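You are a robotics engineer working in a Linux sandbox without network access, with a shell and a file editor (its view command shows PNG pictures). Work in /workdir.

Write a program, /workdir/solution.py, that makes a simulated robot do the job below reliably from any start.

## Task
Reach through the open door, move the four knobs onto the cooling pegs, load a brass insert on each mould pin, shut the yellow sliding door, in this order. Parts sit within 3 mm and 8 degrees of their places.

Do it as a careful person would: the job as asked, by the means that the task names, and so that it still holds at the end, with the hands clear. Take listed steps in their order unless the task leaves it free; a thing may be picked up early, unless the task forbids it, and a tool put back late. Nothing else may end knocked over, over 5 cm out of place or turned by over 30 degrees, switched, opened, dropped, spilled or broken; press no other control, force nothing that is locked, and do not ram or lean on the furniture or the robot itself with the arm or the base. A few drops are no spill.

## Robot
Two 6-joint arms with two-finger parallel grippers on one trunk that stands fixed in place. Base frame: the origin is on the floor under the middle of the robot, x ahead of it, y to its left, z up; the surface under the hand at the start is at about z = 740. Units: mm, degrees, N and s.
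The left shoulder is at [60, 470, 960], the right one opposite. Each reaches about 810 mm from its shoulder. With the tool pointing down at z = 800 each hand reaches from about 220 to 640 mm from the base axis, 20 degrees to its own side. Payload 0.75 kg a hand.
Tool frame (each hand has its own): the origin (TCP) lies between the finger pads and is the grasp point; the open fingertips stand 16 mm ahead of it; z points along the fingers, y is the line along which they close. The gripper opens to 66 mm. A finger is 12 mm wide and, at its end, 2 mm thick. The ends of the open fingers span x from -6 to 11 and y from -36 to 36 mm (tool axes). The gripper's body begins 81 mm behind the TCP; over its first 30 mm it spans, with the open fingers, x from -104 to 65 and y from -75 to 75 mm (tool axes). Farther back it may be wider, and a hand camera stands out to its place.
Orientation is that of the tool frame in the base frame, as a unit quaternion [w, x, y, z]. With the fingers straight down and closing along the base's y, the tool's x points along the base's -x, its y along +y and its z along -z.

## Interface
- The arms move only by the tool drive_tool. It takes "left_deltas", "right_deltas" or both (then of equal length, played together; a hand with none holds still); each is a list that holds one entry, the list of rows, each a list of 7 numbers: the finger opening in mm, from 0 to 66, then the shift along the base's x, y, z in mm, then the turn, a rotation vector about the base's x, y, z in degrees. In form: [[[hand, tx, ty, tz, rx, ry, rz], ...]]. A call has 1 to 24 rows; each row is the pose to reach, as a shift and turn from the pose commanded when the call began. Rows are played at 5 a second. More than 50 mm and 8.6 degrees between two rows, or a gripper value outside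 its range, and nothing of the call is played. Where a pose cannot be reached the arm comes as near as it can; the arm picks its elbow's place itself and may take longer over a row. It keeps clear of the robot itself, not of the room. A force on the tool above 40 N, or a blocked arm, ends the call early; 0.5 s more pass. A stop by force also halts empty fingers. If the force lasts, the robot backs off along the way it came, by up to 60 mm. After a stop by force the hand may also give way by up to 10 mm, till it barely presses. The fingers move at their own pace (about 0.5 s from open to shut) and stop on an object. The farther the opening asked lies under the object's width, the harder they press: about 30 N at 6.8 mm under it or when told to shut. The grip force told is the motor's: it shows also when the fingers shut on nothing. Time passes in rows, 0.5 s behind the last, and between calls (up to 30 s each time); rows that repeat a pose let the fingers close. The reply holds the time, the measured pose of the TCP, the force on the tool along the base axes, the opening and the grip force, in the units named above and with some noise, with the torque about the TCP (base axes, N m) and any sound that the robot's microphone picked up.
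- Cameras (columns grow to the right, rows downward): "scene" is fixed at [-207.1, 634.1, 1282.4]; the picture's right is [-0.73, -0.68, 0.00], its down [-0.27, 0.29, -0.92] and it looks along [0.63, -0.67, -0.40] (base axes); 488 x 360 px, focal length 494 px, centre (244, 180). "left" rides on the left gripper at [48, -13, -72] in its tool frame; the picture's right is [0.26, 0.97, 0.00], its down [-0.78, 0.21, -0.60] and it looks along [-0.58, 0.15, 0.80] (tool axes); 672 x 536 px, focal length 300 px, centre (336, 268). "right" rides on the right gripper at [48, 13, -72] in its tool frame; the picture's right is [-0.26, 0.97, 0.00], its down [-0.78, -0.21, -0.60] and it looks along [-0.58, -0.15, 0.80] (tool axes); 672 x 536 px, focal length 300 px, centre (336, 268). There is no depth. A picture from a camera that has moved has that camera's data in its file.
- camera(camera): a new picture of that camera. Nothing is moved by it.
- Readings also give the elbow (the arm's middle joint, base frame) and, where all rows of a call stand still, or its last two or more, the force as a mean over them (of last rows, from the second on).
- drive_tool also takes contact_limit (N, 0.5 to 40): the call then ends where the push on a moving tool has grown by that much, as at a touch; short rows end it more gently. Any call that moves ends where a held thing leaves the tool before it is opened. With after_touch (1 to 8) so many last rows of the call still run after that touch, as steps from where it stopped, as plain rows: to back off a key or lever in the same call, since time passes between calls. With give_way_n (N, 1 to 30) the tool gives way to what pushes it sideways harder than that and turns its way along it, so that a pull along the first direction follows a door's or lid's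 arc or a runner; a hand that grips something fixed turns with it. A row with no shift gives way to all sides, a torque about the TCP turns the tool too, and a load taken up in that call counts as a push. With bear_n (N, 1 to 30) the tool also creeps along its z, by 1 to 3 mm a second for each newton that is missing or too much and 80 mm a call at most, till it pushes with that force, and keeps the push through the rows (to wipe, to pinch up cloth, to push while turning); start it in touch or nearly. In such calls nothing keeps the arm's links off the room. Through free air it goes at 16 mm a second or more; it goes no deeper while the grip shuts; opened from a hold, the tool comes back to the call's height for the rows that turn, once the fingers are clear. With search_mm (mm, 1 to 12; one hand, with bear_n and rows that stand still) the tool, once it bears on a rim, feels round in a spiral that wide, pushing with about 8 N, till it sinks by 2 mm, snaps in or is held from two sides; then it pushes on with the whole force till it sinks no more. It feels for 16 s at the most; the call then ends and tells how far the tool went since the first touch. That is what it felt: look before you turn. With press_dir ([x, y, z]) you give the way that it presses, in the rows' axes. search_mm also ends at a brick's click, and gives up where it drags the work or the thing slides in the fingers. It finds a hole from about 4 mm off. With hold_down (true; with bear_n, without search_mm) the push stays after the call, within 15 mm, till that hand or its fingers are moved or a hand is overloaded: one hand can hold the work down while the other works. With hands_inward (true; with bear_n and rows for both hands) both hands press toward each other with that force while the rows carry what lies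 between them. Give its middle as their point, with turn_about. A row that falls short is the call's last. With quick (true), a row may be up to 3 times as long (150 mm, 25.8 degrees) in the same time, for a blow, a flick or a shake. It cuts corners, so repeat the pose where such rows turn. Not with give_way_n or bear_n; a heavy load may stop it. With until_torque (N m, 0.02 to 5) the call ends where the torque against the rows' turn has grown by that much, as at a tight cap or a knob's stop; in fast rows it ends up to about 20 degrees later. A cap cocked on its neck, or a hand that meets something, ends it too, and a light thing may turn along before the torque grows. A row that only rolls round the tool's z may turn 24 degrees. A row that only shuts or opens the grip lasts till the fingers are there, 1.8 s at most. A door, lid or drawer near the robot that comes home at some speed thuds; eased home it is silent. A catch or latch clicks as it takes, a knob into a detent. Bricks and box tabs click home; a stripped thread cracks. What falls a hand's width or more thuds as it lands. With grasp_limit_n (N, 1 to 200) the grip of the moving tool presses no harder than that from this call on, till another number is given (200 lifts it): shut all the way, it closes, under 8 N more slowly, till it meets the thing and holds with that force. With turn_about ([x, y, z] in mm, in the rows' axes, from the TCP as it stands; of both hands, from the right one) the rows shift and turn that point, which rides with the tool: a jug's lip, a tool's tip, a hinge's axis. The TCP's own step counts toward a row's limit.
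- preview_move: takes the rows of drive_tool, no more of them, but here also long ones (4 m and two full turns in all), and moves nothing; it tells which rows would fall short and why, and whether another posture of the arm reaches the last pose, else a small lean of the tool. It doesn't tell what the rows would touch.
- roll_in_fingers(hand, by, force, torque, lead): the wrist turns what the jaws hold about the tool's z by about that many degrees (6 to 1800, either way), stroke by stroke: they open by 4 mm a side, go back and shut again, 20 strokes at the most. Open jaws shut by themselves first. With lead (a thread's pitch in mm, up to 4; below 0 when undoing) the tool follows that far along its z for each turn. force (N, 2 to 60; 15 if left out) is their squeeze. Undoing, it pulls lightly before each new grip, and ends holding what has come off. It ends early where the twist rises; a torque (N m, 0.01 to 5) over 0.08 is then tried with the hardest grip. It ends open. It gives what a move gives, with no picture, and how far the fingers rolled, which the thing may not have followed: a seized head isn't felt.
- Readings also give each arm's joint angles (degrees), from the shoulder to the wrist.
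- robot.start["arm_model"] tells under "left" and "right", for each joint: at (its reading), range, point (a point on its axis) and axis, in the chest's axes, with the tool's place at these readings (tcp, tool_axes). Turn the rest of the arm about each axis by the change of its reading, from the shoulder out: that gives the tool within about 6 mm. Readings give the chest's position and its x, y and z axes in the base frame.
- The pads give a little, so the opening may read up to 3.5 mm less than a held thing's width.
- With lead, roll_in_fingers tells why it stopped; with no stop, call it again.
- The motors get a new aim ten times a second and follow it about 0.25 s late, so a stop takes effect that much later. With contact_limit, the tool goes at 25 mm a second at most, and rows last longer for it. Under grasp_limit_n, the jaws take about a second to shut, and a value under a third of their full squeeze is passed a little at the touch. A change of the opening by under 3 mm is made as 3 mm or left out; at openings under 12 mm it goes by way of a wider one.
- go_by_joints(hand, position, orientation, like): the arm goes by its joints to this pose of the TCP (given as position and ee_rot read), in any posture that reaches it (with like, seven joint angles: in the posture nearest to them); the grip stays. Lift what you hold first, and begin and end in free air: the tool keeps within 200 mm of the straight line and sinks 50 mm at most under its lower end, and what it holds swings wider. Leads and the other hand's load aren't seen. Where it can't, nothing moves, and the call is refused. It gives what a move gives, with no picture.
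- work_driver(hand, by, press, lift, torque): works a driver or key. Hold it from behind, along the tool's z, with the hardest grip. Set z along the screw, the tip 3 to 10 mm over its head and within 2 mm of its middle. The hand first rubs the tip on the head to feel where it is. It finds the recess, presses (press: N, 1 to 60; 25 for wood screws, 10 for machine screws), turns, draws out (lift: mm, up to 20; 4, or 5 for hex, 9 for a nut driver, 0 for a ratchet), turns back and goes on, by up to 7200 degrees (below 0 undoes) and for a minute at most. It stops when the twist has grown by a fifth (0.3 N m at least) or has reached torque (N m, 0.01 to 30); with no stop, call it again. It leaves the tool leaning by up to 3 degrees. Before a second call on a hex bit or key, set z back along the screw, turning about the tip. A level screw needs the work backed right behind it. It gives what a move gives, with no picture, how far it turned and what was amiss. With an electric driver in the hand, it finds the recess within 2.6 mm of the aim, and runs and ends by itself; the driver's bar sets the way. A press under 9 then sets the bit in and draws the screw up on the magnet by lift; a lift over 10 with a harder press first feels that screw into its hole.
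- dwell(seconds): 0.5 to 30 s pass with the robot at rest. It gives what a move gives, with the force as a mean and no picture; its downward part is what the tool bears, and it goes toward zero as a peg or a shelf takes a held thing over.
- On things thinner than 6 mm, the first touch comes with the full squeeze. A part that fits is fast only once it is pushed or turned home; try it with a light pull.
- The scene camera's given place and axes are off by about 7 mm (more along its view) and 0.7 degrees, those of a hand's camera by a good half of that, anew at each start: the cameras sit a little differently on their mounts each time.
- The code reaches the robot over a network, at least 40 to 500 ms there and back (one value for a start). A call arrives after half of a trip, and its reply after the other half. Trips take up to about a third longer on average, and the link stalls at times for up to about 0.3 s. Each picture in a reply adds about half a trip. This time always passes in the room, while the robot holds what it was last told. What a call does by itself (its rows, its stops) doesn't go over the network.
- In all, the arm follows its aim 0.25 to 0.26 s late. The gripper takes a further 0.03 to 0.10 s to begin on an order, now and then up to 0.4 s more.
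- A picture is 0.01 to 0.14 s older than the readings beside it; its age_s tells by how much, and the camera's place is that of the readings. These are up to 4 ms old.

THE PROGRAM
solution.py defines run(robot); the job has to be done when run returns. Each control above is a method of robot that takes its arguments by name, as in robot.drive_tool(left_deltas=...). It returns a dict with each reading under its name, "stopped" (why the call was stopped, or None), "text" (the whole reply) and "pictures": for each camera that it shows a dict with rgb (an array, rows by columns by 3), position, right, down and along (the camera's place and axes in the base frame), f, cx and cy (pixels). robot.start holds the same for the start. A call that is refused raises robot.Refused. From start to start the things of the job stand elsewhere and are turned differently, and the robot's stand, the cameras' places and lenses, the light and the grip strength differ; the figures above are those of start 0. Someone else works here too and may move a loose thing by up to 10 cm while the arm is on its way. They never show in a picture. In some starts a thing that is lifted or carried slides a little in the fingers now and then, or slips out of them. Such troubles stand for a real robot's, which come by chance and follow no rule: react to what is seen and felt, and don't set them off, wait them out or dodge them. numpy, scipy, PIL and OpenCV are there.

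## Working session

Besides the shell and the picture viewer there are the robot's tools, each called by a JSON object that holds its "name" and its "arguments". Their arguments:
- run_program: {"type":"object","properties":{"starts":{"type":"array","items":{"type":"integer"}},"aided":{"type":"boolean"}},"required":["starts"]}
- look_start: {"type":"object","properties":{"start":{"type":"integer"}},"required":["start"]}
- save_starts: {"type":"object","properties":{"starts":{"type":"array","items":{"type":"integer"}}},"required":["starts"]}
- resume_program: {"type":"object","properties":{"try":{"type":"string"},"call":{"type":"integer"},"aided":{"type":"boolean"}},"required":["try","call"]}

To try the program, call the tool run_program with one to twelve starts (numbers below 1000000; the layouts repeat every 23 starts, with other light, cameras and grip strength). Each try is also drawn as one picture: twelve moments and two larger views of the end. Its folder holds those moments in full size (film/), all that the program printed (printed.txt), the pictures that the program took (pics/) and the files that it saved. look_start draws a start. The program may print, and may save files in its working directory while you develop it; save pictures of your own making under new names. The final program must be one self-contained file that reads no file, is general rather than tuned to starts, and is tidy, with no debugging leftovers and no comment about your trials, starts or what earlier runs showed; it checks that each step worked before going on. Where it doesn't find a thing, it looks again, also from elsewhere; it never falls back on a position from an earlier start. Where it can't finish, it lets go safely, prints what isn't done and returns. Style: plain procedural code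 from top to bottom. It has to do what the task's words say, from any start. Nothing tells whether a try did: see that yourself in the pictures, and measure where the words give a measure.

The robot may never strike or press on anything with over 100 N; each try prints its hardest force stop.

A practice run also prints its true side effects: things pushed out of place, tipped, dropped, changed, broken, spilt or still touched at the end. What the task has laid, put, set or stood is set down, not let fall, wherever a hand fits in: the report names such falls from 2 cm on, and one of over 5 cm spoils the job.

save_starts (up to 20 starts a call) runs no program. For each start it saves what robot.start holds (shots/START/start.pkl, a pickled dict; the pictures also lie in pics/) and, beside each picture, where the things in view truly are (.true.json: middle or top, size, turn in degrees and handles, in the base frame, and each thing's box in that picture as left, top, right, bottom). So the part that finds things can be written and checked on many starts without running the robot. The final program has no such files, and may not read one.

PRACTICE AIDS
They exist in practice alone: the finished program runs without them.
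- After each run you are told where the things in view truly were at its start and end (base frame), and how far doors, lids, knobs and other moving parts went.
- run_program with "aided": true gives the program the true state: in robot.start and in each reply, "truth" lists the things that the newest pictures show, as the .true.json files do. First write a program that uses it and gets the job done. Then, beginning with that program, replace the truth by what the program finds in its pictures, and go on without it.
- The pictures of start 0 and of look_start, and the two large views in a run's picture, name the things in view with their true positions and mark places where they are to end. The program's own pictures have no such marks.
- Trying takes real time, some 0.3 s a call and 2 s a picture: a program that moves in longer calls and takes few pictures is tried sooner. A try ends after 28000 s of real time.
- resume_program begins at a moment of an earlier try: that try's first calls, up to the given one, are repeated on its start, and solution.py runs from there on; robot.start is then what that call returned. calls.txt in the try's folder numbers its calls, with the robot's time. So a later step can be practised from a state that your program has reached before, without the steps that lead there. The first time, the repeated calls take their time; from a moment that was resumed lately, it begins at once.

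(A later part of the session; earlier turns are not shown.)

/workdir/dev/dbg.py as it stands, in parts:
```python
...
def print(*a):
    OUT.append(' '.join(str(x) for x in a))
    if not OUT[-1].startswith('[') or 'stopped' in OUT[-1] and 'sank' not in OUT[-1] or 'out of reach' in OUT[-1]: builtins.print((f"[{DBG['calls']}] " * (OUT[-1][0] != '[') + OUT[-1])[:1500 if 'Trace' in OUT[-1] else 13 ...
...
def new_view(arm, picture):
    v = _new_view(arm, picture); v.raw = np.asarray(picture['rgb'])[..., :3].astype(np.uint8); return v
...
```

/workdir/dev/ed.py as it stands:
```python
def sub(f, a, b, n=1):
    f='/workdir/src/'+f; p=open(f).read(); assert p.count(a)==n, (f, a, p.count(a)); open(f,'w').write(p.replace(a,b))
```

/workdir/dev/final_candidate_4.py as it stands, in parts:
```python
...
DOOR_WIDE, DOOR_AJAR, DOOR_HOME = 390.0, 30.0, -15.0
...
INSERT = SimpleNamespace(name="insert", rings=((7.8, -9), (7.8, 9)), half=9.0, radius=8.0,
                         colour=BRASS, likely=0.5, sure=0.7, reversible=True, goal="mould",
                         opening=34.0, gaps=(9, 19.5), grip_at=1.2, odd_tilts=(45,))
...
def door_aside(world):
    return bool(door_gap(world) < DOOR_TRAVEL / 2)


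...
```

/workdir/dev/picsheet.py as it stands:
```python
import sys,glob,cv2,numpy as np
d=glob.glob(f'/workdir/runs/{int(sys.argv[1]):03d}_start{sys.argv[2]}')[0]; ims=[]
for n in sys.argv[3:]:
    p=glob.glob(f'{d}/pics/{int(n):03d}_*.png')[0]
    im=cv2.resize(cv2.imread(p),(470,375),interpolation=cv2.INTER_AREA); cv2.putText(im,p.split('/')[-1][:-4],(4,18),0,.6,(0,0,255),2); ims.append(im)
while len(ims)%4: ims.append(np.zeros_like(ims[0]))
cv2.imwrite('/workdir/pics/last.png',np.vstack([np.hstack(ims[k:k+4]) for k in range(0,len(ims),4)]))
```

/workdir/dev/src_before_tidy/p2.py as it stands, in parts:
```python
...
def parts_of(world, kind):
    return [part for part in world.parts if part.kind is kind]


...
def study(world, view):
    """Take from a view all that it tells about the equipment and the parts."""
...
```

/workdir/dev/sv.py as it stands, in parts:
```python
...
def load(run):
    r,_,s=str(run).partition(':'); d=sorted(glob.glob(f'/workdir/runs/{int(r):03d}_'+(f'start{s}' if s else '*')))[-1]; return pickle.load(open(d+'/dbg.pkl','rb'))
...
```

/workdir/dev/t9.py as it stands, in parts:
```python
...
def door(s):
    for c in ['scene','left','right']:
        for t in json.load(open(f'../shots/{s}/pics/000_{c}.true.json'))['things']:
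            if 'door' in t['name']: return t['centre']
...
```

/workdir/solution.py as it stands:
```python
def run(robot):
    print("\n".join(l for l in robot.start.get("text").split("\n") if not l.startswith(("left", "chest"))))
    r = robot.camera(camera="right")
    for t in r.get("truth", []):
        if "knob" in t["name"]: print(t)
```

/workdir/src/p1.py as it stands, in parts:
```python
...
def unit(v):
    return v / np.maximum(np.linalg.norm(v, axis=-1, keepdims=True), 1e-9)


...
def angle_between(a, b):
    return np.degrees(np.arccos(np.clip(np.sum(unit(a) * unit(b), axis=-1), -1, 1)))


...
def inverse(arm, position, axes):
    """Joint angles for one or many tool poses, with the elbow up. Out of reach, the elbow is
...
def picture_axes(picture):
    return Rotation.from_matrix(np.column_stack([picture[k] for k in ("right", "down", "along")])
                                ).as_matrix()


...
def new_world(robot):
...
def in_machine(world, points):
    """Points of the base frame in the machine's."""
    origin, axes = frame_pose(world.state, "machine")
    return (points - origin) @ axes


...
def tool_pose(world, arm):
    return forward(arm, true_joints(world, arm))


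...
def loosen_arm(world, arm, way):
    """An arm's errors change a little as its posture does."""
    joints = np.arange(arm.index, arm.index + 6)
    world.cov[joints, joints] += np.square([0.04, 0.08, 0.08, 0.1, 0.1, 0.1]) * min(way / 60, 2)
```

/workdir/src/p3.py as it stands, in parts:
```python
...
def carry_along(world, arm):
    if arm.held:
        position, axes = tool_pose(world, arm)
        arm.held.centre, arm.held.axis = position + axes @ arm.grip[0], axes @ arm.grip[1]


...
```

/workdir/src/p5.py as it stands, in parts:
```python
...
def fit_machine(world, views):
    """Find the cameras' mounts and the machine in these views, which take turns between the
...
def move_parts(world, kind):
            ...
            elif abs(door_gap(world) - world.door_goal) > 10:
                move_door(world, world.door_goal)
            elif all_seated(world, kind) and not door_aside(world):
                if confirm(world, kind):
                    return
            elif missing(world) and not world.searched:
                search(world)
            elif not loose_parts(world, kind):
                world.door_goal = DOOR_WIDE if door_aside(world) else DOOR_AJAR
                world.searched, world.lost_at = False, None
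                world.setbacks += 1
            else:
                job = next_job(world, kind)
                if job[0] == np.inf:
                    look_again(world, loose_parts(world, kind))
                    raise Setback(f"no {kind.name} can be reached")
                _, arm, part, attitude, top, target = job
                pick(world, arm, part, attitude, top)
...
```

{"name": "resume_program", "arguments": {"try": "052_start411", "call": 97, "aided": true}}

```text
start 411: the program ran to its end; ended at 162 s after 1 calls; force stops 0; side effects: ip knob is still touched; ip knob does not stay where it was left; picture: runs/055_start411/film.png
truly, at the start (base frame, mm): fluted knob middle [509.0, -72.0, 849.0], turned -83.0 degrees; brass insert middle [410.0, 149.0, 749.0], turned 167.0 degrees; fluted knob middle [483.0, -153.0, 849.0], turned -90.0 degrees; brass insert middle [333.0, 20.0, 761.0], turned -138.0 degrees; fluted knob middle [567.0, -66.0, 849.0], turned -90.0 degrees; brass insert middle [292.0, 203.0, 749.0], turned 127.0 degrees; fluted knob middle [567.0, -153.0, 849.0], turned -90.0 degrees; brass insert middle [447.0, 25.0, 763.0], turned -62.0 degrees; yellow sliding door middle [444.0, 273.0, 1003.0], slid to 395.0 (shut 0.0, open 395.0)
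truly, at the end (base frame, mm): fluted knob middle [333.0, -265.0, 766.0], turned -152.0 degrees; brass insert middle [410.0, 149.0, 749.0], turned 167.0 degrees; fluted knob middle [332.0, -195.0, 766.0], turned -91.0 degrees; brass insert middle [333.0, 20.0, 761.0], turned -138.0 degrees; fluted knob middle [567.0, -66.0, 849.0], turned -90.0 degrees; brass insert middle [292.0, 203.0, 749.0], turned 127.0 degrees; fluted knob middle [332.0, -339.0, 773.0], turned 178.0 degrees; brass insert middle [447.0, 25.0, 763.0], turned -62.0 degrees; yellow sliding door middle [444.0, 273.0, 1003.0], slid to 395.0 (shut 0.0, open 395.0); leaflet middle [612.0, -574.0, 873.0], turned -104.0 degrees
truly, parts that move: yellow sliding door slides from 0 (shut) to 395 (open) mm: 395 at the start, 395 to 395 on the way, 395 at the end
time_s: 161.8
right_position: [324.6, -331.8, 796.6]
right_ee_rot: [0.137, 0.515, 0.841, -0.088]
right_wrist_force: [-12.5, -2.2, 24.0]
right_wrist_torque: [-0.33, 0.26, 0.01]
right_finger_gap: 34.8
right_finger_force: 30.7
right_joint angles: [39.6, 15.5, 0.0, 130.1, -27.6, 42.4, 124.3]
right_elbow: [166.0, -382.0, 1233.1]
right joints allow a turn about the tool's z of: [50.0, -300.0]
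{'name': 'fluted knob', 'centre': [333.0, -265.0, 766.0], 'size': [44.0, 41.0, 28.0], 'yaw': -152.0, 'tilt': 0, 'foot_top_z': [752.0, 780.0]}
{'name': 'fluted knob', 'centre': [332.0, -195.0, 766.0], 'size': [44.0, 41.0, 28.0], 'yaw': -91.0, 'tilt': 0, 'foot_top_z': [752.0, 780.0]}
{'name': 'fluted knob', 'centre': [567.0, -66.0, 849.0], 'size': [44.0, 41.0, 28.0], 'yaw': -90.0, 'tilt': 0, 'foot_top_z': [835.0, 863.0]}
{'name': 'fluted knob', 'centre': [332.0, -339.0, 773.0], 'size': [44.0, 41.0, 28.0], 'yaw': 178.0, 'tilt': 21, 'foot_top_z': [752.0, 794.0]}
```

```bash
cd /workdir && cat src/p[0-9].py > solution.py && grep -n "^def " src/p2.py && awk '/^def fit_part/,/^def study/' src/p2.py | head -330
```

```text
6:def grid(xs, ys):
10:def resting_height(kind, axis):
15:def postures(kind, odd=False):
25:def likeness(view, kind):
35:def coloured_like(view, kind, centres):
41:def grain_of(view):
50:def part_outlines(camera, kind, centre, axis):
64:def well_placed(view, points):
71:def resting_on(world, kind, spots, axis):
76:def grain_scores(view, centres, axis, rings):
89:def rough_scores(view, kind, centres, axis):
113:def fluting(view, centre, axis):
127:def fit_part(view, obstacles, kind, centre, axis, spread, reaches):
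167:def resting_spread(axis):
174:def best_fit(world, view, obstacles, kind, near, axes):
193:def convincing(fit):
198:def overlapping(view, fit, part):
206:def parts_of(world, kind):
210:def forget(world, part):
216:def in_the_way(world, view, without=(), keep_free=False):
223:def check_part(world, view, part):
251:def find_parts(world, view, kind, spots, axes):
277:def measure_held(world, view):
315:def locate(world, view):
330:def study(world, view):
def fit_part(view, obstacles, kind, centre, axis, spread, reaches):
    """Fit a part to a view, from a guess with the covariance of its shift and turn. The score
    tells how well it fits and shown how much of it is in sight, both from 0 to 1."""
    camera = view.camera
    per_mm = view.f / np.linalg.norm(centre - camera.position)
    estimate, cov = np.zeros(6), spread
    for reach in reaches:
        turn = rotation(estimate[3:])
        outlines = part_outlines(camera, kind, centre + estimate[:3], turn @ axis)
        points, normals = (np.concatenate([o[k] for o in outlines]) for k in (1, 2))
        reach = max(2.0, reach * per_mm)
        edges, found = (np.concatenate(column) for column in zip(
            *(find_edges(view, project(camera, p), n, colour, reach) for colour, p, n in outlines)))
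        shown = in_picture(view, points) & in_sight(view.camera.position, obstacles, points)
        offsets = (points - centre - estimate[:3]) @ turn
        bore = found & shown & (np.arange(len(points)) >= 60)

        def misses(x):
            # A bore's edge may show anywhere on its chamfer, so its size is left free within that.
            pixels = project(camera, centre + x[:3] + offsets @ rotation(x[3:]).T)
            off = np.sum((pixels - edges) * normals, axis=1)
            if bore.sum() > 16:
                off[bore] -= np.clip(off[bore].mean(), -0.7 * per_mm, 0.3 * per_mm)
            return off[found & shown] / 2.0

        estimate, cov = fit_step(misses, estimate, np.zeros(6), spread, reach / 4)
    match = np.concatenate([outline_match(view, p, n, colour, 2.0)[0] for colour, p, n in outlines])
    close = np.zeros(len(points))
    close[found & shown] = np.exp(-(2.0 * misses(estimate) / (0.7 + 0.4 * per_mm)) ** 2)
    merit = np.where(match > 0, match * (0.3 + 0.7 * close), match) * shown
    centre, axis = centre + estimate[:3], rotation(estimate[3:]) @ axis
    inside = centre + 0.55 * (points[:60] - centre)[shown[:60]]
    alike = sample(view.likeness[kind.name], project(camera, inside)).sum() / max(len(inside), 1)
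    score = merit[:60].sum() / max(shown[:60].sum(), 30)
    score += merit[60:].sum() / 48 + (fluting(view, centre, axis) if kind is KNOB else 0.0)
    return SimpleNamespace(kind=kind, centre=centre, axis=axis, cov=cov, shown=shown[:60].mean(),
                           score=score * min(1.0, alike / 0.4), distance=view.f / per_mm, doubt=0,
                           trusted=False)


def resting_spread(axis):
    """The covariance of a guess at a part that rests on a level surface or leans on something."""
    if 0.25 < abs(axis[2]) < 0.98:
        return np.diag(np.square([3.0, 3.0, 1.5, 7.0, 7.0, 7.0]))
    return np.diag(np.square([3.0, 3.0, 0.3, 0.5, 0.5, 0.5 if abs(axis[2]) > 0.9 else 12.0]))


def best_fit(world, view, obstacles, kind, near, axes):
    """The place where a point appears, and the posture among these, that fit the view best."""
    steps = np.linspace(-1, 1, 9) * (3 + kind.radius / 3)
    sight, floor = near - view.camera.position, floor_under(world, near)
    guesses = []
    for axis in axes:
        farther = np.clip(floor + resting_height(kind, axis) - near[2], -10, 10) / sight[2]
        centres = resting_on(world, kind, (near + farther * sight)[:2] + grid(steps, steps), axis)
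        scores = rough_scores(view, kind, centres, axis)
        guesses.append((scores.max() + (abs(axis[2]) > 0.98) * 9, centres[np.argmax(scores)], axis))
    guesses = sorted(guesses, key=lambda guess: -guess[0])[:3 + len(axes) // 20]
    fits = [fit_part(view, obstacles, kind, centre, axis, resting_spread(axis), (2.5, 1.5, 1.0))
            for _, centre, axis in guesses]
    for fit in fits:
        # A part that leans toward the camera looks much like one that stands, the more if it is half hidden.
        fit.score -= (0.25 < fit.axis[2] < 0.98) * (1.2 - fit.shown)
    return max(fits, key=lambda fit: fit.score * min(1.0, fit.shown + 0.25) + 0.1 * fit.axis[2])


def convincing(fit):
    """Whether a fit is good enough to believe in; the more of it is hidden, the better it has to be."""
    return fit.shown > 0.45 and fit.score > fit.kind.sure + 1.5 * max(0.8 - fit.shown, 0)


def overlapping(view, fit, part):
    """Whether two parts would take up the same room. For two of a kind, the view tells little about
    their distance along the line of sight."""
    offset, sight = fit.centre - part.centre, unit(fit.centre - view.camera.position)
    offset -= (fit.kind is part.kind) * np.clip(offset @ sight, -15, 15) * sight
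    return np.linalg.norm(offset) < 0.85 * (fit.kind.radius + part.kind.radius)


def parts_of(world, kind):
    return [part for part in world.parts if part.kind is kind]


def forget(world, part):
    """A part is no longer where it was; it has to be searched for, beginning there."""
    world.parts = [other for other in world.parts if other is not part]
    world.lost_at, world.searched = part.centre, False


def in_the_way(world, view, without=(), keep_free=False):
    """The obstacles that may hide something from a view, with what its own hand holds."""
    held = view.arm.held
    extra = [part_cone(held, 1.5)] if held and not among(held, without) else []
    return solids(world, without, extra, keep_free)


def check_part(world, view, part):
    """Measure a known part anew if the view shows it well; doubt it if it isn't there, or if it
    turns out to be another one that is known."""
    distance = np.linalg.norm(part.centre - view.camera.position)
    points = part_outlines(view.camera, part.kind, part.centre, part.axis)[0][1]
    if not well_placed(view, part.centre) or in_picture(view, points).mean() < 0.5:
        return
    obstacles = in_the_way(world, view, (part, "pins"))
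    shown = np.mean(in_picture(view, points) & in_sight(view.camera.position, obstacles, points))
    if shown < (0.5 if distance < 150 else 0.7):
        return
    fit = best_fit(world, view, obstacles, part.kind, part.centre, [part.axis])
    if fit.score < part.kind.sure or not standing(part):
        other = best_fit(world, view, obstacles, part.kind, part.centre,
                         postures(part.kind, part.kind.name in world.lost))
        fit = other if convincing(other) and other.score > fit.score else fit
    if any(other is not part and np.linalg.norm(other.centre - fit.centre) < part.kind.radius
           for other in parts_of(world, part.kind)):
        part.doubt += 1
    elif fit.score > part.kind.likely:
        moved = np.linalg.norm(fit.centre - part.centre) > 5 and fit.score > part.kind.sure
        if moved or distance < max(150, 1.2 * part.distance):
            vars(part).update(vars(fit), view=view)
        part.doubt = 0
    elif shown > 0.75:
        part.doubt += 1


def find_parts(world, view, kind, spots, axes):
    """Add the parts of a kind that the view shows on these spots and that aren't known yet."""
    spots = placed(world.state, "machine", np.pad(spots, ((0, 0), (0, 1))))[:, :2]
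    centres = np.column_stack([spots, floor_under(world, spots) + kind.half])
    hopeful = well_placed(view, centres) & in_picture(view, centres) & coloured_like(view, kind, centres)
    obstacles, centres = in_the_way(world, view, ("pins",)), centres[hopeful]
    centres = centres[distance_to(obstacles, centres + UP * kind.radius) > 0.6 * kind.radius]
    centres = np.array([resting_on(world, kind, centres, axis) for axis in axes])
    scores = np.array([rough_scores(view, kind, row, axis) for row, axis in zip(centres, axes)])
    best = (scores > 0.4) & (scores == scores.max(0))
    centres, scores = centres[best], scores[best]
    scores *= in_sight(view.camera.position, obstacles, centres + UP * kind.half)
    for _ in range(14):
        if not scores.any():
            break
        guess = centres[np.argmax(scores)]
        fit = best_fit(world, view, in_the_way(world, view, ("pins",)), kind, guess, axes)
        rivals = [part for part in world.parts if overlapping(view, fit, part)]
        if convincing(fit) and all(part.kind.radius < kind.radius for part in rivals):
            fit.view = view
            world.parts.append(fit)
            for part in rivals:
                forget(world, part)
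        scores[np.linalg.norm(centres - guess, axis=1) < kind.radius * (1.7 if fit.score > kind.sure else 0.8)] = 0


def measure_held(world, view):
    """Measure how the held part sits between the fingers. It may be where it was gripped, or have
    slid, most likely down, but hardly toward the camera, although glare makes it look so."""
    arm, part = view.arm, view.arm.held
    position, axes = view.camera.tool
    centre, axis = position + axes @ arm.grip[0], axes @ arm.grip[1]
    whole = SimpleNamespace(**{**vars(view), "free": np.ones_like(view.free)})
    obstacles = in_the_way(world, view, (part, "pins"))
    frame = np.column_stack([unit(np.cross(axes[:, 1], UP)), axes[:, 1], UP])

    def unlikeliness(centres, tilted):
        return (np.linalg.norm((centres - centre) @ frame / [30, 10, 150], axis=-1)
                + np.abs((centres - centre) @ unit(centre - view.camera.position)) / 60
                + angle_between(tilted, axis) / 150)

    def fit_from(centre, axis, spread):
        spread = block_diag(frame, frame) * spread
        return fit_part(whole, obstacles, part.kind, centre, axis, spread @ spread.T, (1.5, 1.0, 0.7))

    def best_fits(centres, count):
        guesses = []
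        for tilted in rotation(np.outer(range(-45, 46, 9), axes[:, 1])) @ axis:
            scores = rough_scores(whole, part.kind, centres, tilted) - unlikeliness(centres, tilted)
            guesses.append((scores.max(), centres[np.argmax(scores)], tilted))
        return [fit_from(*guess[1:], (1.0, 0.7, 2.0, 1.0, 4.0, 1.0))
                for guess in sorted(guesses, key=lambda guess: -guess[0])[:count]]

    gripped, near = position + axes @ arm.gripped_at, np.arange(-3, 3.1, 0.75)
    fits = [fit_from(centre, axis, (0.6, 0.7, 1.0, 1.0, 2.0, 1.0)),
            *best_fits(centre + grid(np.arange(-9, 9.1, 1.0), np.arange(-18, 9.1, 0.75)) @ frame[:, ::2].T, 3),
            *best_fits(gripped + grid(near, near) @ frame[:, ::2].T, 2)]
    fit = max(fits, key=lambda fit: fit.score - unlikeliness(fit.centre, fit.axis))
    sight, at_first = np.array([fit.centre, gripped]) - view.camera.position
    fit.centre = fit.centre + unit(sight) * max(np.linalg.norm(at_first) - 3 - np.linalg.norm(sight), 0)
    vars(part).update(vars(fit), view=view)
    arm.grip = (fit.centre - position) @ axes, fit.axis @ axes


def locate(world, view):
    """Fit the equipment to a view, allowing for greater errors of the arm if need be. True if it
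    fits; a view that doesn't changes nothing."""
    state, cov = world.state, world.cov
    for doubt in (0.0, 1.0):
        joints = np.arange(view.arm.index, view.arm.index + 6)
        world.cov[joints, joints] += doubt * np.square([0.3, 0.4, 0.4, 1.0, 1.0, 1.0])
        view.support = measure_place(world, view)
        fitting, shown = np.sum(list(view.support.values()), axis=0)
        if fitting >= 0.45 * shown:
            return True
        world.state, world.cov = state, cov
    return False


def study(world, view):
```

{"name": "save_starts", "arguments": {"starts": [411]}}

```text
shots/411: start.pkl, pics/000_scene.true.json, pics/000_right.true.json, pics/000_left.true.json
```

```bash
cd /workdir && cat > dev/t91.py <<'EOF'
import sys,glob,json,pickle,cv2,numpy as np
src=''.join(open(f).read() for f in sorted(glob.glob('/workdir/src/p[0-9].py')))
exec(src)
np.set_printoptions(precision=1,suppress=True)
start=pickle.load(open('/workdir/shots/411/start.pkl','rb'))
w=new_world(SimpleNamespace(start=start))
def view(n,gap=66.):
    p=glob.glob(f'/workdir/runs/052_start411/pics/{n:03d}_*.png')[0]
    j=json.load(open(p[:-4]+'.json')); j['rgb']=cv2.imread(p)[...,::-1]
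    arm=w.arms['right' in p]; axes=picture_axes(j)@arm.mount[1].T
    q=inverse(arm,np.array(j['position'])-axes@arm.mount[0],axes); loosen_arm(w,arm,way(q,arm.q)); arm.q=q; arm.gap=gap; carry_along(w,arm)
    return new_view(arm,j)
vs=[new_view(a,start['pictures'][a.name]) for a in w.arms]+[view(6),view(7)]
print(fit_machine(w,vs),w.state[24:27])
for n,g in ((13,66),(100,58),(107,58)): study(w,view(n,g))
arm=w.arms[1]; pos,axes=tool_pose(w,arm)
part=min(parts_of(w,KNOB),key=lambda p:np.linalg.norm(p.centre-pos)); print(part.centre,part.axis)
arm.held,arm.gripped_at=part,(part.centre-pos)@axes*[1,0,1]; arm.grip=arm.gripped_at,unit(UP@axes*[1,0,1])
for n,g in ((112,39),(116,39),(118,35)):
    study(w,view(n,g)); print(n,part.centre,angle_between(part.axis,UP),part.score)
EOF
ls shots/411 && python3 dev/t91.py
```

```text
pics
start.pkl
True [ 530.7 -110.9    0.6]
[ 569.2 -157.5  849.4] [-0. -0.  1.]
112 [ 569.6 -157.3  885. ] 1.9433920972307086 1.174230201147999
116 [ 331.5 -341.8  812.7] 0.6401332033620619 1.1264198439955648
118 [ 331.  -341.   792.1] 17.207620713599958 0.28174011599554055
```

```bash
cd /workdir && for r in $(ls runs | cut -d_ -f1 | sort -u); do n=$(ls -d runs/${r}_* | wc -l); if [ $n -ge 6 ]; then echo "$r starts $n knobslips $(cat runs/${r}_*/printed.txt | grep -c 'knob slipped') insertslips $(cat runs/${r}_*/printed.txt | grep -c 'insert slipped') done $(cat runs/${r}_*/printed.txt | grep -c '^Done') notdone: $(grep -l 'Not done' runs/${r}_*/printed.txt | sed 's/.*start//; s/.printed.txt//' | tr '\n' ' ') drops: $(grep -h '^DROPS' runs/${r}_*/solution.py | head -1)"; fi; done
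```

```text
017 starts 6 knobslips 0 insertslips 0 done 5 notdone: 5  drops: 
023 starts 12 knobslips 1 insertslips 0 done 0 notdone: 4  drops: 
025 starts 6 knobslips 12 insertslips 3 done 0 notdone: 32  drops: DROPS = (2,1,0)
027 starts 12 knobslips 2 insertslips 0 done 0 notdone:  drops: DROPS = (0,0,0)
029 starts 11 knobslips 4 insertslips 1 done 0 notdone: 119  drops: DROPS = (0,0,0)
030 starts 8 knobslips 10 insertslips 13 done 0 notdone: 123 124 125 126 127  drops: DROPS = (1,2,1)
034 starts 12 knobslips 11 insertslips 8 done 0 notdone: 139  drops: DROPS = (1,1,2)
036 starts 12 knobslips 23 insertslips 7 done 0 notdone: 143 151 154  drops: DROPS = (2,1,3)
037 starts 12 knobslips 2 insertslips 1 done 12 notdone:  drops: 
038 starts 12 knobslips 1 insertslips 0 done 12 notdone:  drops: 
040 starts 12 knobslips 1 insertslips 0 done 0 notdone:  drops: DROPS = (0,0,0)
041 starts 12 knobslips 0 insertslips 0 done 12 notdone:  drops: 
042 starts 12 knobslips 0 insertslips 2 done 12 notdone:  drops: 
043 starts 12 knobslips 2 insertslips 0 done 12 notdone:  drops: 
052 starts 12 knobslips 6 insertslips 0 done 11 notdone: 406  drops: 
```

```bash
cd /workdir/dev && python3 - <<'EOF'
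from ed import sub
sub('p5.py', "                world.door_goal = DOOR_WIDE if door_aside(world) else DOOR_AJAR\n",
"                # Only an insert may stand behind the open door.\n                world.door_goal = DOOR_AJAR if kind is INSERT and not door_aside(world) else DOOR_WIDE\n")
EOF
cd /workdir && cat src/p[0-9].py > solution.py && python3 -c "import solution" && diff solution.py dev/final_candidate_4.py; cp solution.py dev/final_candidate_5.py; awk 'length>120' solution.py | wc -l
```

```text
2041,2042c2041
<                 # Only an insert may stand behind the open door.
<                 world.door_goal = DOOR_AJAR if kind is INSERT and not door_aside(world) else DOOR_WIDE
---
>                 world.door_goal = DOOR_WIDE if door_aside(world) else DOOR_AJAR
0
```

{"name": "run_program", "arguments": {"starts": [406,412,413,414,415,416,417,418,419,420,421,422]}}

```text
start 406: the program ran to its end; ended at 673 s after 368 calls; force stops 0; side effects: none; picture: runs/057_start406/film.png
truly, at the start (base frame, mm): fluted knob middle [455.0, 9.0, 849.0], turned -86.0 degrees; brass insert middle [325.0, 82.0, 749.0], turned 23.0 degrees; fluted knob middle [433.0, -54.0, 849.0], turned -90.0 degrees; brass insert middle [396.0, 2.0, 763.0], turned 56.0 degrees; fluted knob middle [517.0, 33.0, 849.0], turned -90.0 degrees; brass insert middle [320.0, 296.0, 749.0], turned -127.0 degrees; fluted knob middle [517.0, -54.0, 849.0], turned -90.0 degrees; brass insert middle [349.0, -78.0, 749.0], turned 84.0 degrees; yellow sliding door middle [394.0, 373.0, 1003.0], slid to 395.0 (shut 0.0, open 395.0); leaflet middle [493.0, -462.0, 873.0], turned -82.0 degrees
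truly, at the end (base frame, mm): fluted knob middle [282.0, -95.0, 766.0], turned -105.0 degrees; fluted knob middle [282.0, -165.0, 766.0], turned -92.0 degrees; brass insert middle [517.0, -54.0, 844.0], turned 87.0 degrees; fluted knob middle [282.0, -235.0, 766.0], turned 138.0 degrees; brass insert middle [517.0, 34.0, 844.0], turned 172.0 degrees; fluted knob middle [282.0, -305.0, 766.0], turned -171.0 degrees; yellow sliding door middle [394.0, -22.0, 1003.0], slid to -0.0 (shut 0.0, open 395.0); leaflet middle [493.0, -462.0, 873.0], turned -82.0 degrees
truly, parts that move: yellow sliding door slides from 0 (shut) to 395 (open) mm: 395 at the start, -0 to 395 on the way, -0 at the end
Done.

start 412: the program ran to its end; ended at 1385 s after 582 calls; force stops 0; side effects: none; picture: runs/057_start412/film.png
truly, at the start (base frame, mm): fluted knob middle [452.0, 15.0, 849.0], turned -89.0 degrees; brass insert middle [284.0, 321.0, 749.0], turned 73.0 degrees; fluted knob middle [433.0, -54.0, 849.0], turned -90.0 degrees; fluted knob middle [517.0, 33.0, 849.0], turned -90.0 degrees; brass insert middle [330.0, 296.0, 749.0], turned 18.0 degrees; fluted knob middle [517.0, -54.0, 849.0], turned -90.0 degrees; brass insert middle [357.0, -76.0, 749.0], turned 84.0 degrees; yellow sliding door middle [394.0, 373.0, 1003.0], slid to 395.0 (shut 0.0, open 395.0)
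truly, at the end (base frame, mm): fluted knob middle [282.0, -95.0, 766.0], turned -109.0 degrees; fluted knob middle [282.0, -235.0, 766.0], turned -179.0 degrees; brass insert middle [517.0, -54.0, 844.0], turned 53.0 degrees; fluted knob middle [282.0, -165.0, 766.0], turned -140.0 degrees; fluted knob middle [282.0, -305.0, 766.0], turned -151.0 degrees; yellow sliding door middle [394.0, -22.0, 1003.0], slid to -0.0 (shut 0.0, open 395.0); leaflet middle [435.0, -473.0, 873.0], turned -98.0 degrees
truly, parts that move: yellow sliding door slides from 0 (shut) to 395 (open) mm: 395 at the start, 0 to 395 on the way, -0 at the end
Setback: not all inserts were found.
Setback: the insert does not show where it was.
Setback: not all inserts were found.
Done.

start 413: the program ran to its end; ended at 622 s after 369 calls; force stops 0; side effects: none; picture: runs/057_start413/film.png
truly, at the start (base frame, mm): fluted knob middle [455.0, 110.0, 849.0], turned -78.0 degrees; brass insert middle [354.0, 375.0, 749.0], turned 13.0 degrees; fluted knob middle [433.0, 46.0, 849.0], turned -90.0 degrees; brass insert middle [387.0, 187.0, 763.0], turned -45.0 degrees; fluted knob middle [517.0, 133.0, 849.0], turned -90.0 degrees; brass insert middle [276.0, 409.0, 749.0], turned -69.0 degrees; fluted knob middle [517.0, 46.0, 849.0], turned -90.0 degrees; brass insert middle [394.0, 78.0, 763.0], turned -52.0 degrees; yellow sliding door middle [394.0, 473.0, 1003.0], slid to 395.0 (shut 0.0, open 395.0)
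truly, at the end (base frame, mm): fluted knob middle [282.0, 5.0, 766.0], turned -97.0 degrees; brass insert middle [517.0, 46.0, 844.0], turned 26.0 degrees; fluted knob middle [282.0, -205.0, 766.0], turned -161.0 degrees; brass insert middle [517.0, 134.0, 844.0], turned -84.0 degrees; fluted knob middle [282.0, -65.0, 766.0], turned -121.0 degrees; fluted knob middle [282.0, -135.0, 766.0], turned -119.0 degrees; brass insert middle [433.0, 47.0, 844.0], turned -105.0 degrees; yellow sliding door middle [394.0, 78.0, 1003.0], slid to -0.0 (shut 0.0, open 395.0); leaflet middle [496.0, -392.0, 873.0], turned -78.0 degrees; sample cap middle [335.0, -690.0, 753.0], turned -90.0 degrees
truly, parts that move: yellow sliding door slides from 0 (shut) to 395 (open) mm: 395 at the start, -0 to 395 on the way, -0 at the end
Done.

start 414: the program ran to its end; ended at 700 s after 391 calls; force stops 0; side effects: none; picture: runs/057_start414/film.png
truly, at the start (base frame, mm): fluted knob middle [456.0, 11.0, 849.0], turned -88.0 degrees; brass insert middle [387.0, 54.0, 763.0], turned 32.0 degrees; fluted knob middle [433.0, -54.0, 849.0], turned -90.0 degrees; brass insert middle [278.0, 313.0, 749.0], turned 17.0 degrees; fluted knob middle [517.0, 33.0, 849.0], turned -90.0 degrees; brass insert middle [363.0, 145.0, 747.0], turned -91.0 degrees; fluted knob middle [517.0, -54.0, 849.0], turned -90.0 degrees; brass insert middle [268.0, -87.0, 761.0], turned -102.0 degrees; yellow sliding door middle [394.0, 373.0, 1003.0], slid to 395.0 (shut 0.0, open 395.0)
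truly, at the end (base frame, mm): fluted knob middle [282.0, -95.0, 766.0], turned -118.0 degrees; fluted knob middle [282.0, -235.0, 766.0], turned 176.0 degrees; fluted knob middle [282.0, -165.0, 766.0], turned -140.0 degrees; fluted knob middle [282.0, -305.0, 766.0], turned -161.0 degrees; brass insert middle [517.0, -54.0, 844.0], turned -177.0 degrees; yellow sliding door middle [394.0, -22.0, 1003.0], slid to 0.0 (shut 0.0, open 395.0); leaflet middle [496.0, -494.0, 873.0], turned -96.0 degrees
truly, parts that move: yellow sliding door slides from 0 (shut) to 395 (open) mm: 395 at the start, -0 to 395 on the way, 0 at the end
Done.

start 415: the program ran to its end; ended at 618 s after 354 calls; force stops 0; side effects: none; picture: runs/057_start415/film.png
truly, at the start (base frame, mm): fluted knob middle [433.0, 133.0, 849.0], turned -90.0 degrees; brass insert middle [319.0, 289.0, 749.0], turned 60.0 degrees; fluted knob middle [439.0, 72.0, 849.0], turned -88.0 degrees; brass insert middle [282.0, 216.0, 761.0], turned -149.0 degrees; fluted knob middle [517.0, 133.0, 849.0], turned -90.0 degrees; brass insert middle [350.0, 374.0, 749.0], turned 70.0 degrees; fluted knob middle [517.0, 46.0, 849.0], turned -90.0 degrees; brass insert middle [271.0, 307.0, 761.0], turned 175.0 degrees; yellow sliding door middle [394.0, 473.0, 1003.0], slid to 395.0 (shut 0.0, open 395.0); leaflet middle [531.0, -367.0, 873.0], turned -79.0 degrees
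truly, at the end (base frame, mm): fluted knob middle [282.0, 5.0, 766.0], turned -109.0 degrees; brass insert middle [517.0, 47.0, 844.0], turned 29.0 degrees; fluted knob middle [282.0, -205.0, 766.0], turned 179.0 degrees; brass insert middle [433.0, 134.0, 844.0], turned -150.0 degrees; fluted knob middle [282.0, -65.0, 766.0], turned -120.0 degrees; brass insert middle [517.0, 134.0, 844.0], turned 107.0 degrees; fluted knob middle [282.0, -135.0, 766.0], turned -125.0 degrees; brass insert middle [433.0, 47.0, 844.0], turned 61.0 degrees; yellow sliding door middle [394.0, 78.0, 1003.0], slid to -0.0 (shut 0.0, open 395.0); leaflet middle [531.0, -367.0, 873.0], turned -79.0 degrees; sample cap middle [335.0, -690.0, 753.0], turned -90.0 degrees
truly, parts that move: yellow sliding door slides from 0 (shut) to 395 (open) mm: 395 at the start, -0 to 395 on the way, -0 at the end
Done.

start 416: the program ran to its end; ended at 662 s after 357 calls; force stops 0; side effects: none; picture: runs/057_start416/film.png
truly, at the start (base frame, mm): fluted knob middle [433.0, 83.0, 849.0], turned -90.0 degrees; brass insert middle [315.0, 331.0, 749.0], turned 151.0 degrees; fluted knob middle [433.0, -4.0, 849.0], turned -90.0 degrees; brass insert middle [368.0, 327.0, 749.0], turned -56.0 degrees; fluted knob middle [517.0, 83.0, 849.0], turned -90.0 degrees; brass insert middle [394.0, 125.0, 763.0], turned -15.0 degrees; fluted knob middle [497.0, 19.0, 849.0], turned -93.0 degrees; brass insert middle [358.0, 244.0, 747.0], turned 89.0 degrees; yellow sliding door middle [394.0, 423.0, 1003.0], slid to 395.0 (shut 0.0, open 395.0)
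truly, at the end (base frame, mm): fluted knob middle [282.0, -45.0, 766.0], turned -109.0 degrees; fluted knob middle [282.0, -255.0, 766.0], turned -172.0 degrees; brass insert middle [433.0, -4.0, 844.0], turned -103.0 degrees; fluted knob middle [282.0, -115.0, 766.0], turned -130.0 degrees; fluted knob middle [282.0, -185.0, 766.0], turned -137.0 degrees; brass insert middle [517.0, -4.0, 844.0], turned -129.0 degrees; yellow sliding door middle [394.0, 28.0, 1003.0], slid to 0.1 (shut 0.0, open 395.0); leaflet middle [588.0, -421.0, 873.0], turned -106.0 degrees; sample cap middle [335.0, -740.0, 753.0], turned -90.0 degrees
truly, parts that move: yellow sliding door slides from 0 (shut) to 395 (open) mm: 395 at the start, -0 to 395 on the way, 0.1 at the end
Setback: the insert does not show where it was.
Done.

start 417: the program ran to its end; ended at 645 s after 332 calls; force stops 0; side effects: none; picture: runs/057_start417/film.png
truly, at the start (base frame, mm): fluted knob middle [446.0, -89.0, 849.0], turned -95.0 degrees; brass insert middle [374.0, 75.0, 749.0], turned 127.0 degrees; fluted knob middle [433.0, -154.0, 849.0], turned -90.0 degrees; brass insert middle [276.0, -130.0, 749.0], turned -120.0 degrees; fluted knob middle [517.0, -67.0, 849.0], turned -90.0 degrees; brass insert middle [326.0, 4.0, 749.0], turned -116.0 degrees; fluted knob middle [517.0, -154.0, 849.0], turned -90.0 degrees; brass insert middle [327.0, 87.0, 749.0], turned 121.0 degrees; yellow sliding door middle [394.0, 273.0, 1003.0], slid to 395.0 (shut 0.0, open 395.0); leaflet middle [494.0, -571.0, 873.0], turned -83.0 degrees
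truly, at the end (base frame, mm): fluted knob middle [282.0, -195.0, 766.0], turned -115.0 degrees; brass insert middle [433.0, -67.0, 844.0], turned 85.0 degrees; fluted knob middle [282.0, -265.0, 766.0], turned -81.0 degrees; brass insert middle [433.0, -154.0, 844.0], turned -159.0 degrees; fluted knob middle [282.0, -405.0, 766.0], turned -162.0 degrees; brass insert middle [517.0, -154.0, 844.0], turned -130.0 degrees; fluted knob middle [282.0, -335.0, 766.0], turned -178.0 degrees; brass insert middle [517.0, -66.0, 844.0], turned 33.0 degrees; yellow sliding door middle [394.0, -122.0, 1003.0], slid to -0.0 (shut 0.0, open 395.0); leaflet middle [494.0, -571.0, 873.0], turned -83.0 degrees
truly, parts that move: yellow sliding door slides from 0 (shut) to 395 (open) mm: 395 at the start, -0 to 395 on the way, -0 at the end
Done.

start 418: the program ran to its end; ended at 678 s after 345 calls; force stops 0; side effects: none; picture: runs/057_start418/film.png
truly, at the start (base frame, mm): fluted knob middle [509.0, -71.0, 849.0], turned -94.0 degrees; brass insert middle [406.0, 36.0, 749.0], turned 45.0 degrees; fluted knob middle [483.0, -154.0, 849.0], turned -90.0 degrees; brass insert middle [388.0, -146.0, 749.0], turned 57.0 degrees; fluted knob middle [567.0, -67.0, 849.0], turned -90.0 degrees; brass insert middle [308.0, 83.0, 761.0], turned -49.0 degrees; fluted knob middle [567.0, -154.0, 849.0], turned -90.0 degrees; brass insert middle [305.0, 216.0, 749.0], turned -94.0 degrees; yellow sliding door middle [444.0, 273.0, 1003.0], slid to 395.0 (shut 0.0, open 395.0)
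truly, at the end (base frame, mm): fluted knob middle [332.0, -335.0, 766.0], turned 175.0 degrees; fluted knob middle [332.0, -195.0, 766.0], turned -34.0 degrees; fluted knob middle [332.0, -405.0, 766.0], turned 179.0 degrees; brass insert middle [567.0, -154.0, 844.0], turned -82.0 degrees; fluted knob middle [332.0, -265.0, 766.0], turned -10.0 degrees; brass insert middle [483.0, -66.0, 844.0], turned -160.0 degrees; yellow sliding door middle [444.0, -122.0, 1003.0], slid to -0.0 (shut 0.0, open 395.0); leaflet middle [582.0, -578.0, 873.0], turned -101.0 degrees
truly, parts that move: yellow sliding door slides from 0 (shut) to 395 (open) mm: 395 at the start, -0 to 395 on the way, -0 at the end
Setback: the insert does not show where it was.
Done.

start 419: the program ran to its end; ended at 1089 s after 500 calls; force stops 0; side effects: none; picture: runs/057_start419/film.png
truly, at the start (base frame, mm): fluted knob middle [483.0, -67.0, 849.0], turned -90.0 degrees; brass insert middle [310.0, 208.0, 749.0], turned -126.0 degrees; fluted knob middle [483.0, -154.0, 849.0], turned -90.0 degrees; brass insert middle [325.0, -71.0, 749.0], turned 147.0 degrees; fluted knob middle [549.0, -85.0, 849.0], turned -101.0 degrees; brass insert middle [363.0, -13.0, 747.0], turned -90.0 degrees; fluted knob middle [567.0, -154.0, 849.0], turned -90.0 degrees; yellow sliding door middle [444.0, 273.0, 1003.0], slid to 395.0 (shut 0.0, open 395.0)
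truly, at the end (base frame, mm): fluted knob middle [332.0, -265.0, 766.0], turned -170.0 degrees; fluted knob middle [332.0, -195.0, 766.0], turned -86.0 degrees; brass insert middle [567.0, -154.0, 844.0], turned 96.0 degrees; fluted knob middle [332.0, -405.0, 766.0], turned 180.0 degrees; brass insert middle [483.0, -153.0, 844.0], turned -132.0 degrees; fluted knob middle [332.0, -335.0, 766.0], turned -179.0 degrees; brass insert middle [567.0, -67.0, 844.0], turned 50.0 degrees; yellow sliding door middle [444.0, -122.0, 1003.0], slid to 0.0 (shut 0.0, open 395.0); leaflet middle [577.0, -575.0, 873.0], turned -89.0 degrees
truly, parts that move: yellow sliding door slides from 0 (shut) to 395 (open) mm: 395 at the start, -0 to 395 on the way, 0 at the end
Setback: not all inserts were found.
Done.

start 420: the program ran to its end; ended at 650 s after 366 calls; force stops 0; side effects: none; picture: runs/057_start420/film.png
truly, at the start (base frame, mm): fluted knob middle [458.0, 14.0, 849.0], turned -97.0 degrees; brass insert middle [355.0, 304.0, 749.0], turned 125.0 degrees; fluted knob middle [433.0, -54.0, 849.0], turned -90.0 degrees; brass insert middle [327.0, 183.0, 749.0], turned 99.0 degrees; fluted knob middle [517.0, 33.0, 849.0], turned -90.0 degrees; brass insert middle [348.0, 149.0, 749.0], turned 170.0 degrees; fluted knob middle [517.0, -54.0, 849.0], turned -90.0 degrees; brass insert middle [346.0, 59.0, 749.0], turned -19.0 degrees; yellow sliding door middle [394.0, 373.0, 1003.0], slid to 395.0 (shut 0.0, open 395.0); leaflet middle [477.0, -488.0, 873.0], turned -101.0 degrees
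truly, at the end (base frame, mm): fluted knob middle [282.0, -95.0, 766.0], turned -137.0 degrees; brass insert middle [517.0, -54.0, 844.0], turned 72.0 degrees; fluted knob middle [282.0, -235.0, 766.0], turned -7.0 degrees; fluted knob middle [282.0, -165.0, 766.0], turned -151.0 degrees; fluted knob middle [282.0, -305.0, 766.0], turned -161.0 degrees; brass insert middle [433.0, -54.0, 844.0], turned -27.0 degrees; yellow sliding door middle [394.0, -22.0, 1003.0], slid to -0.0 (shut 0.0, open 395.0); leaflet middle [477.0, -488.0, 873.0], turned -101.0 degrees
truly, parts that move: yellow sliding door slides from 0 (shut) to 395 (open) mm: 395 at the start, -0 to 395 on the way, -0 at the end
Setback: the knob has turned in the fingers.
Done.

start 421: the program ran to its end; ended at 947 s after 498 calls; force stops 0; side effects: none; picture: runs/057_start421/film.png
truly, at the start (base frame, mm): fluted knob middle [451.0, -43.0, 849.0], turned -88.0 degrees; brass insert middle [324.0, 37.0, 749.0], turned 90.0 degrees; fluted knob middle [433.0, -104.0, 849.0], turned -90.0 degrees; fluted knob middle [517.0, -17.0, 849.0], turned -90.0 degrees; brass insert middle [392.0, 111.0, 763.0], turned -8.0 degrees; fluted knob middle [517.0, -104.0, 849.0], turned -90.0 degrees; brass insert middle [340.0, -134.0, 749.0], turned 50.0 degrees; yellow sliding door middle [394.0, 323.0, 1003.0], slid to 395.0 (shut 0.0, open 395.0)
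truly, at the end (base frame, mm): fluted knob middle [282.0, -285.0, 766.0], turned 141.0 degrees; brass insert middle [517.0, -104.0, 844.0], turned 108.0 degrees; fluted knob middle [282.0, -145.0, 766.0], turned -71.0 degrees; brass insert middle [517.0, -17.0, 844.0], turned -154.0 degrees; fluted knob middle [282.0, -355.0, 766.0], turned -171.0 degrees; brass insert middle [433.0, -17.0, 844.0], turned -50.0 degrees; fluted knob middle [282.0, -215.0, 766.0], turned -162.0 degrees; yellow sliding door middle [394.0, -72.0, 1003.0], slid to -0.0 (shut 0.0, open 395.0); leaflet middle [485.0, -544.0, 873.0], turned -92.0 degrees
truly, parts that move: yellow sliding door slides from 0 (shut) to 395 (open) mm: 395 at the start, -0 to 395 on the way, -0 at the end
Setback: not all inserts were found.
Done.

start 422: the program ran to its end; ended at 653 s after 345 calls; force stops 0; side effects: none; picture: runs/057_start422/film.png
truly, at the start (base frame, mm): fluted knob middle [452.0, 8.0, 849.0], turned -89.0 degrees; brass insert middle [316.0, 250.0, 749.0], turned -131.0 degrees; fluted knob middle [433.0, -54.0, 849.0], turned -90.0 degrees; brass insert middle [359.0, 152.0, 749.0], turned 37.0 degrees; fluted knob middle [517.0, 33.0, 849.0], turned -90.0 degrees; brass insert middle [335.0, 55.0, 749.0], turned 81.0 degrees; fluted knob middle [517.0, -54.0, 849.0], turned -90.0 degrees; brass insert middle [355.0, 91.0, 749.0], turned 82.0 degrees; yellow sliding door middle [394.0, 373.0, 1003.0], slid to 395.0 (shut 0.0, open 395.0); leaflet middle [434.0, -506.0, 873.0], turned -97.0 degrees
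truly, at the end (base frame, mm): fluted knob middle [282.0, -305.0, 766.0], turned 150.0 degrees; fluted knob middle [282.0, -165.0, 766.0], turned -92.0 degrees; fluted knob middle [282.0, -95.0, 766.0], turned -141.0 degrees; brass insert middle [517.0, -54.0, 844.0], turned 51.0 degrees; fluted knob middle [282.0, -235.0, 766.0], turned -159.0 degrees; yellow sliding door middle [394.0, -22.0, 1003.0], slid to 0.0 (shut 0.0, open 395.0); leaflet middle [434.0, -506.0, 873.0], turned -97.0 degrees
truly, parts that move: yellow sliding door slides from 0 (shut) to 395 (open) mm: 395 at the start, -0 to 395 on the way, 0 at the end
Done.
```

```bash
cd /workdir && python3 dev/bestpics.py 57:406:475:-10:mould 57:412:475:-10:mould 57:413:475:90:mould 57:414:475:-10:mould 57:416:475:40:mould 57:418:525:-110:mould 57:419:525:-110:mould 57:420:475:-10:mould 57:421:475:-60:mould 57:422:475:-10:mould
```

```text
(no output)
```

View /workdir/pics/best.png

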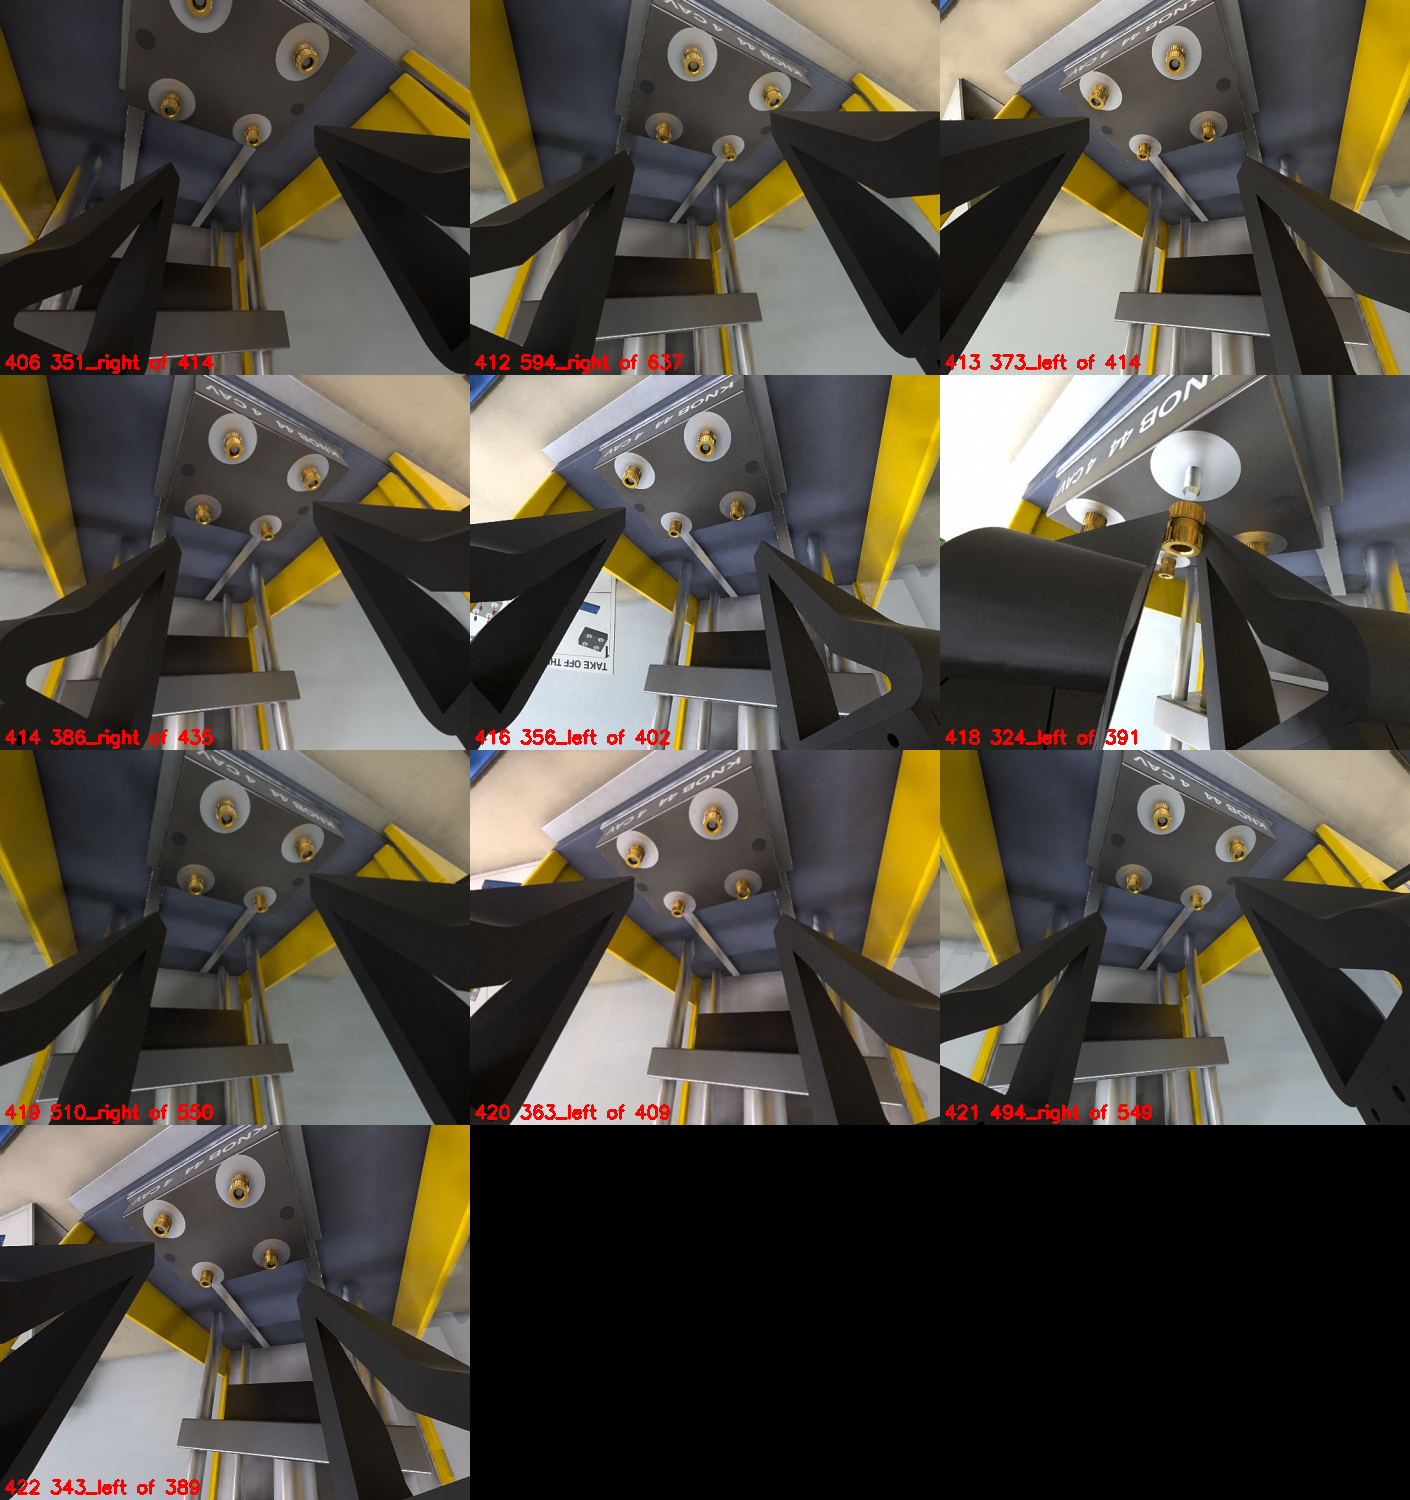

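```bash
cd /workdir && (cat src/p[0-9].py; cat <<'EOF'


_study = study
def study(world, view):
    _study(world, view)
    world.parts = [p for p in world.parts if not (p.kind is KNOB and np.linalg.norm(in_machine(world, p.centre)[:2] - (42, 44)) < 25)]
EOF
) > solution.py && python3 -c "import solution" && python3 dev/picsheet.py 57 418 $(ls runs/057_start418/pics/*.png | sed 's/.*\///; s/_.*//' | sort -n | awk '$1>330 && $1<362' | tr '\n' ' ')
```

```text
(no output)
```

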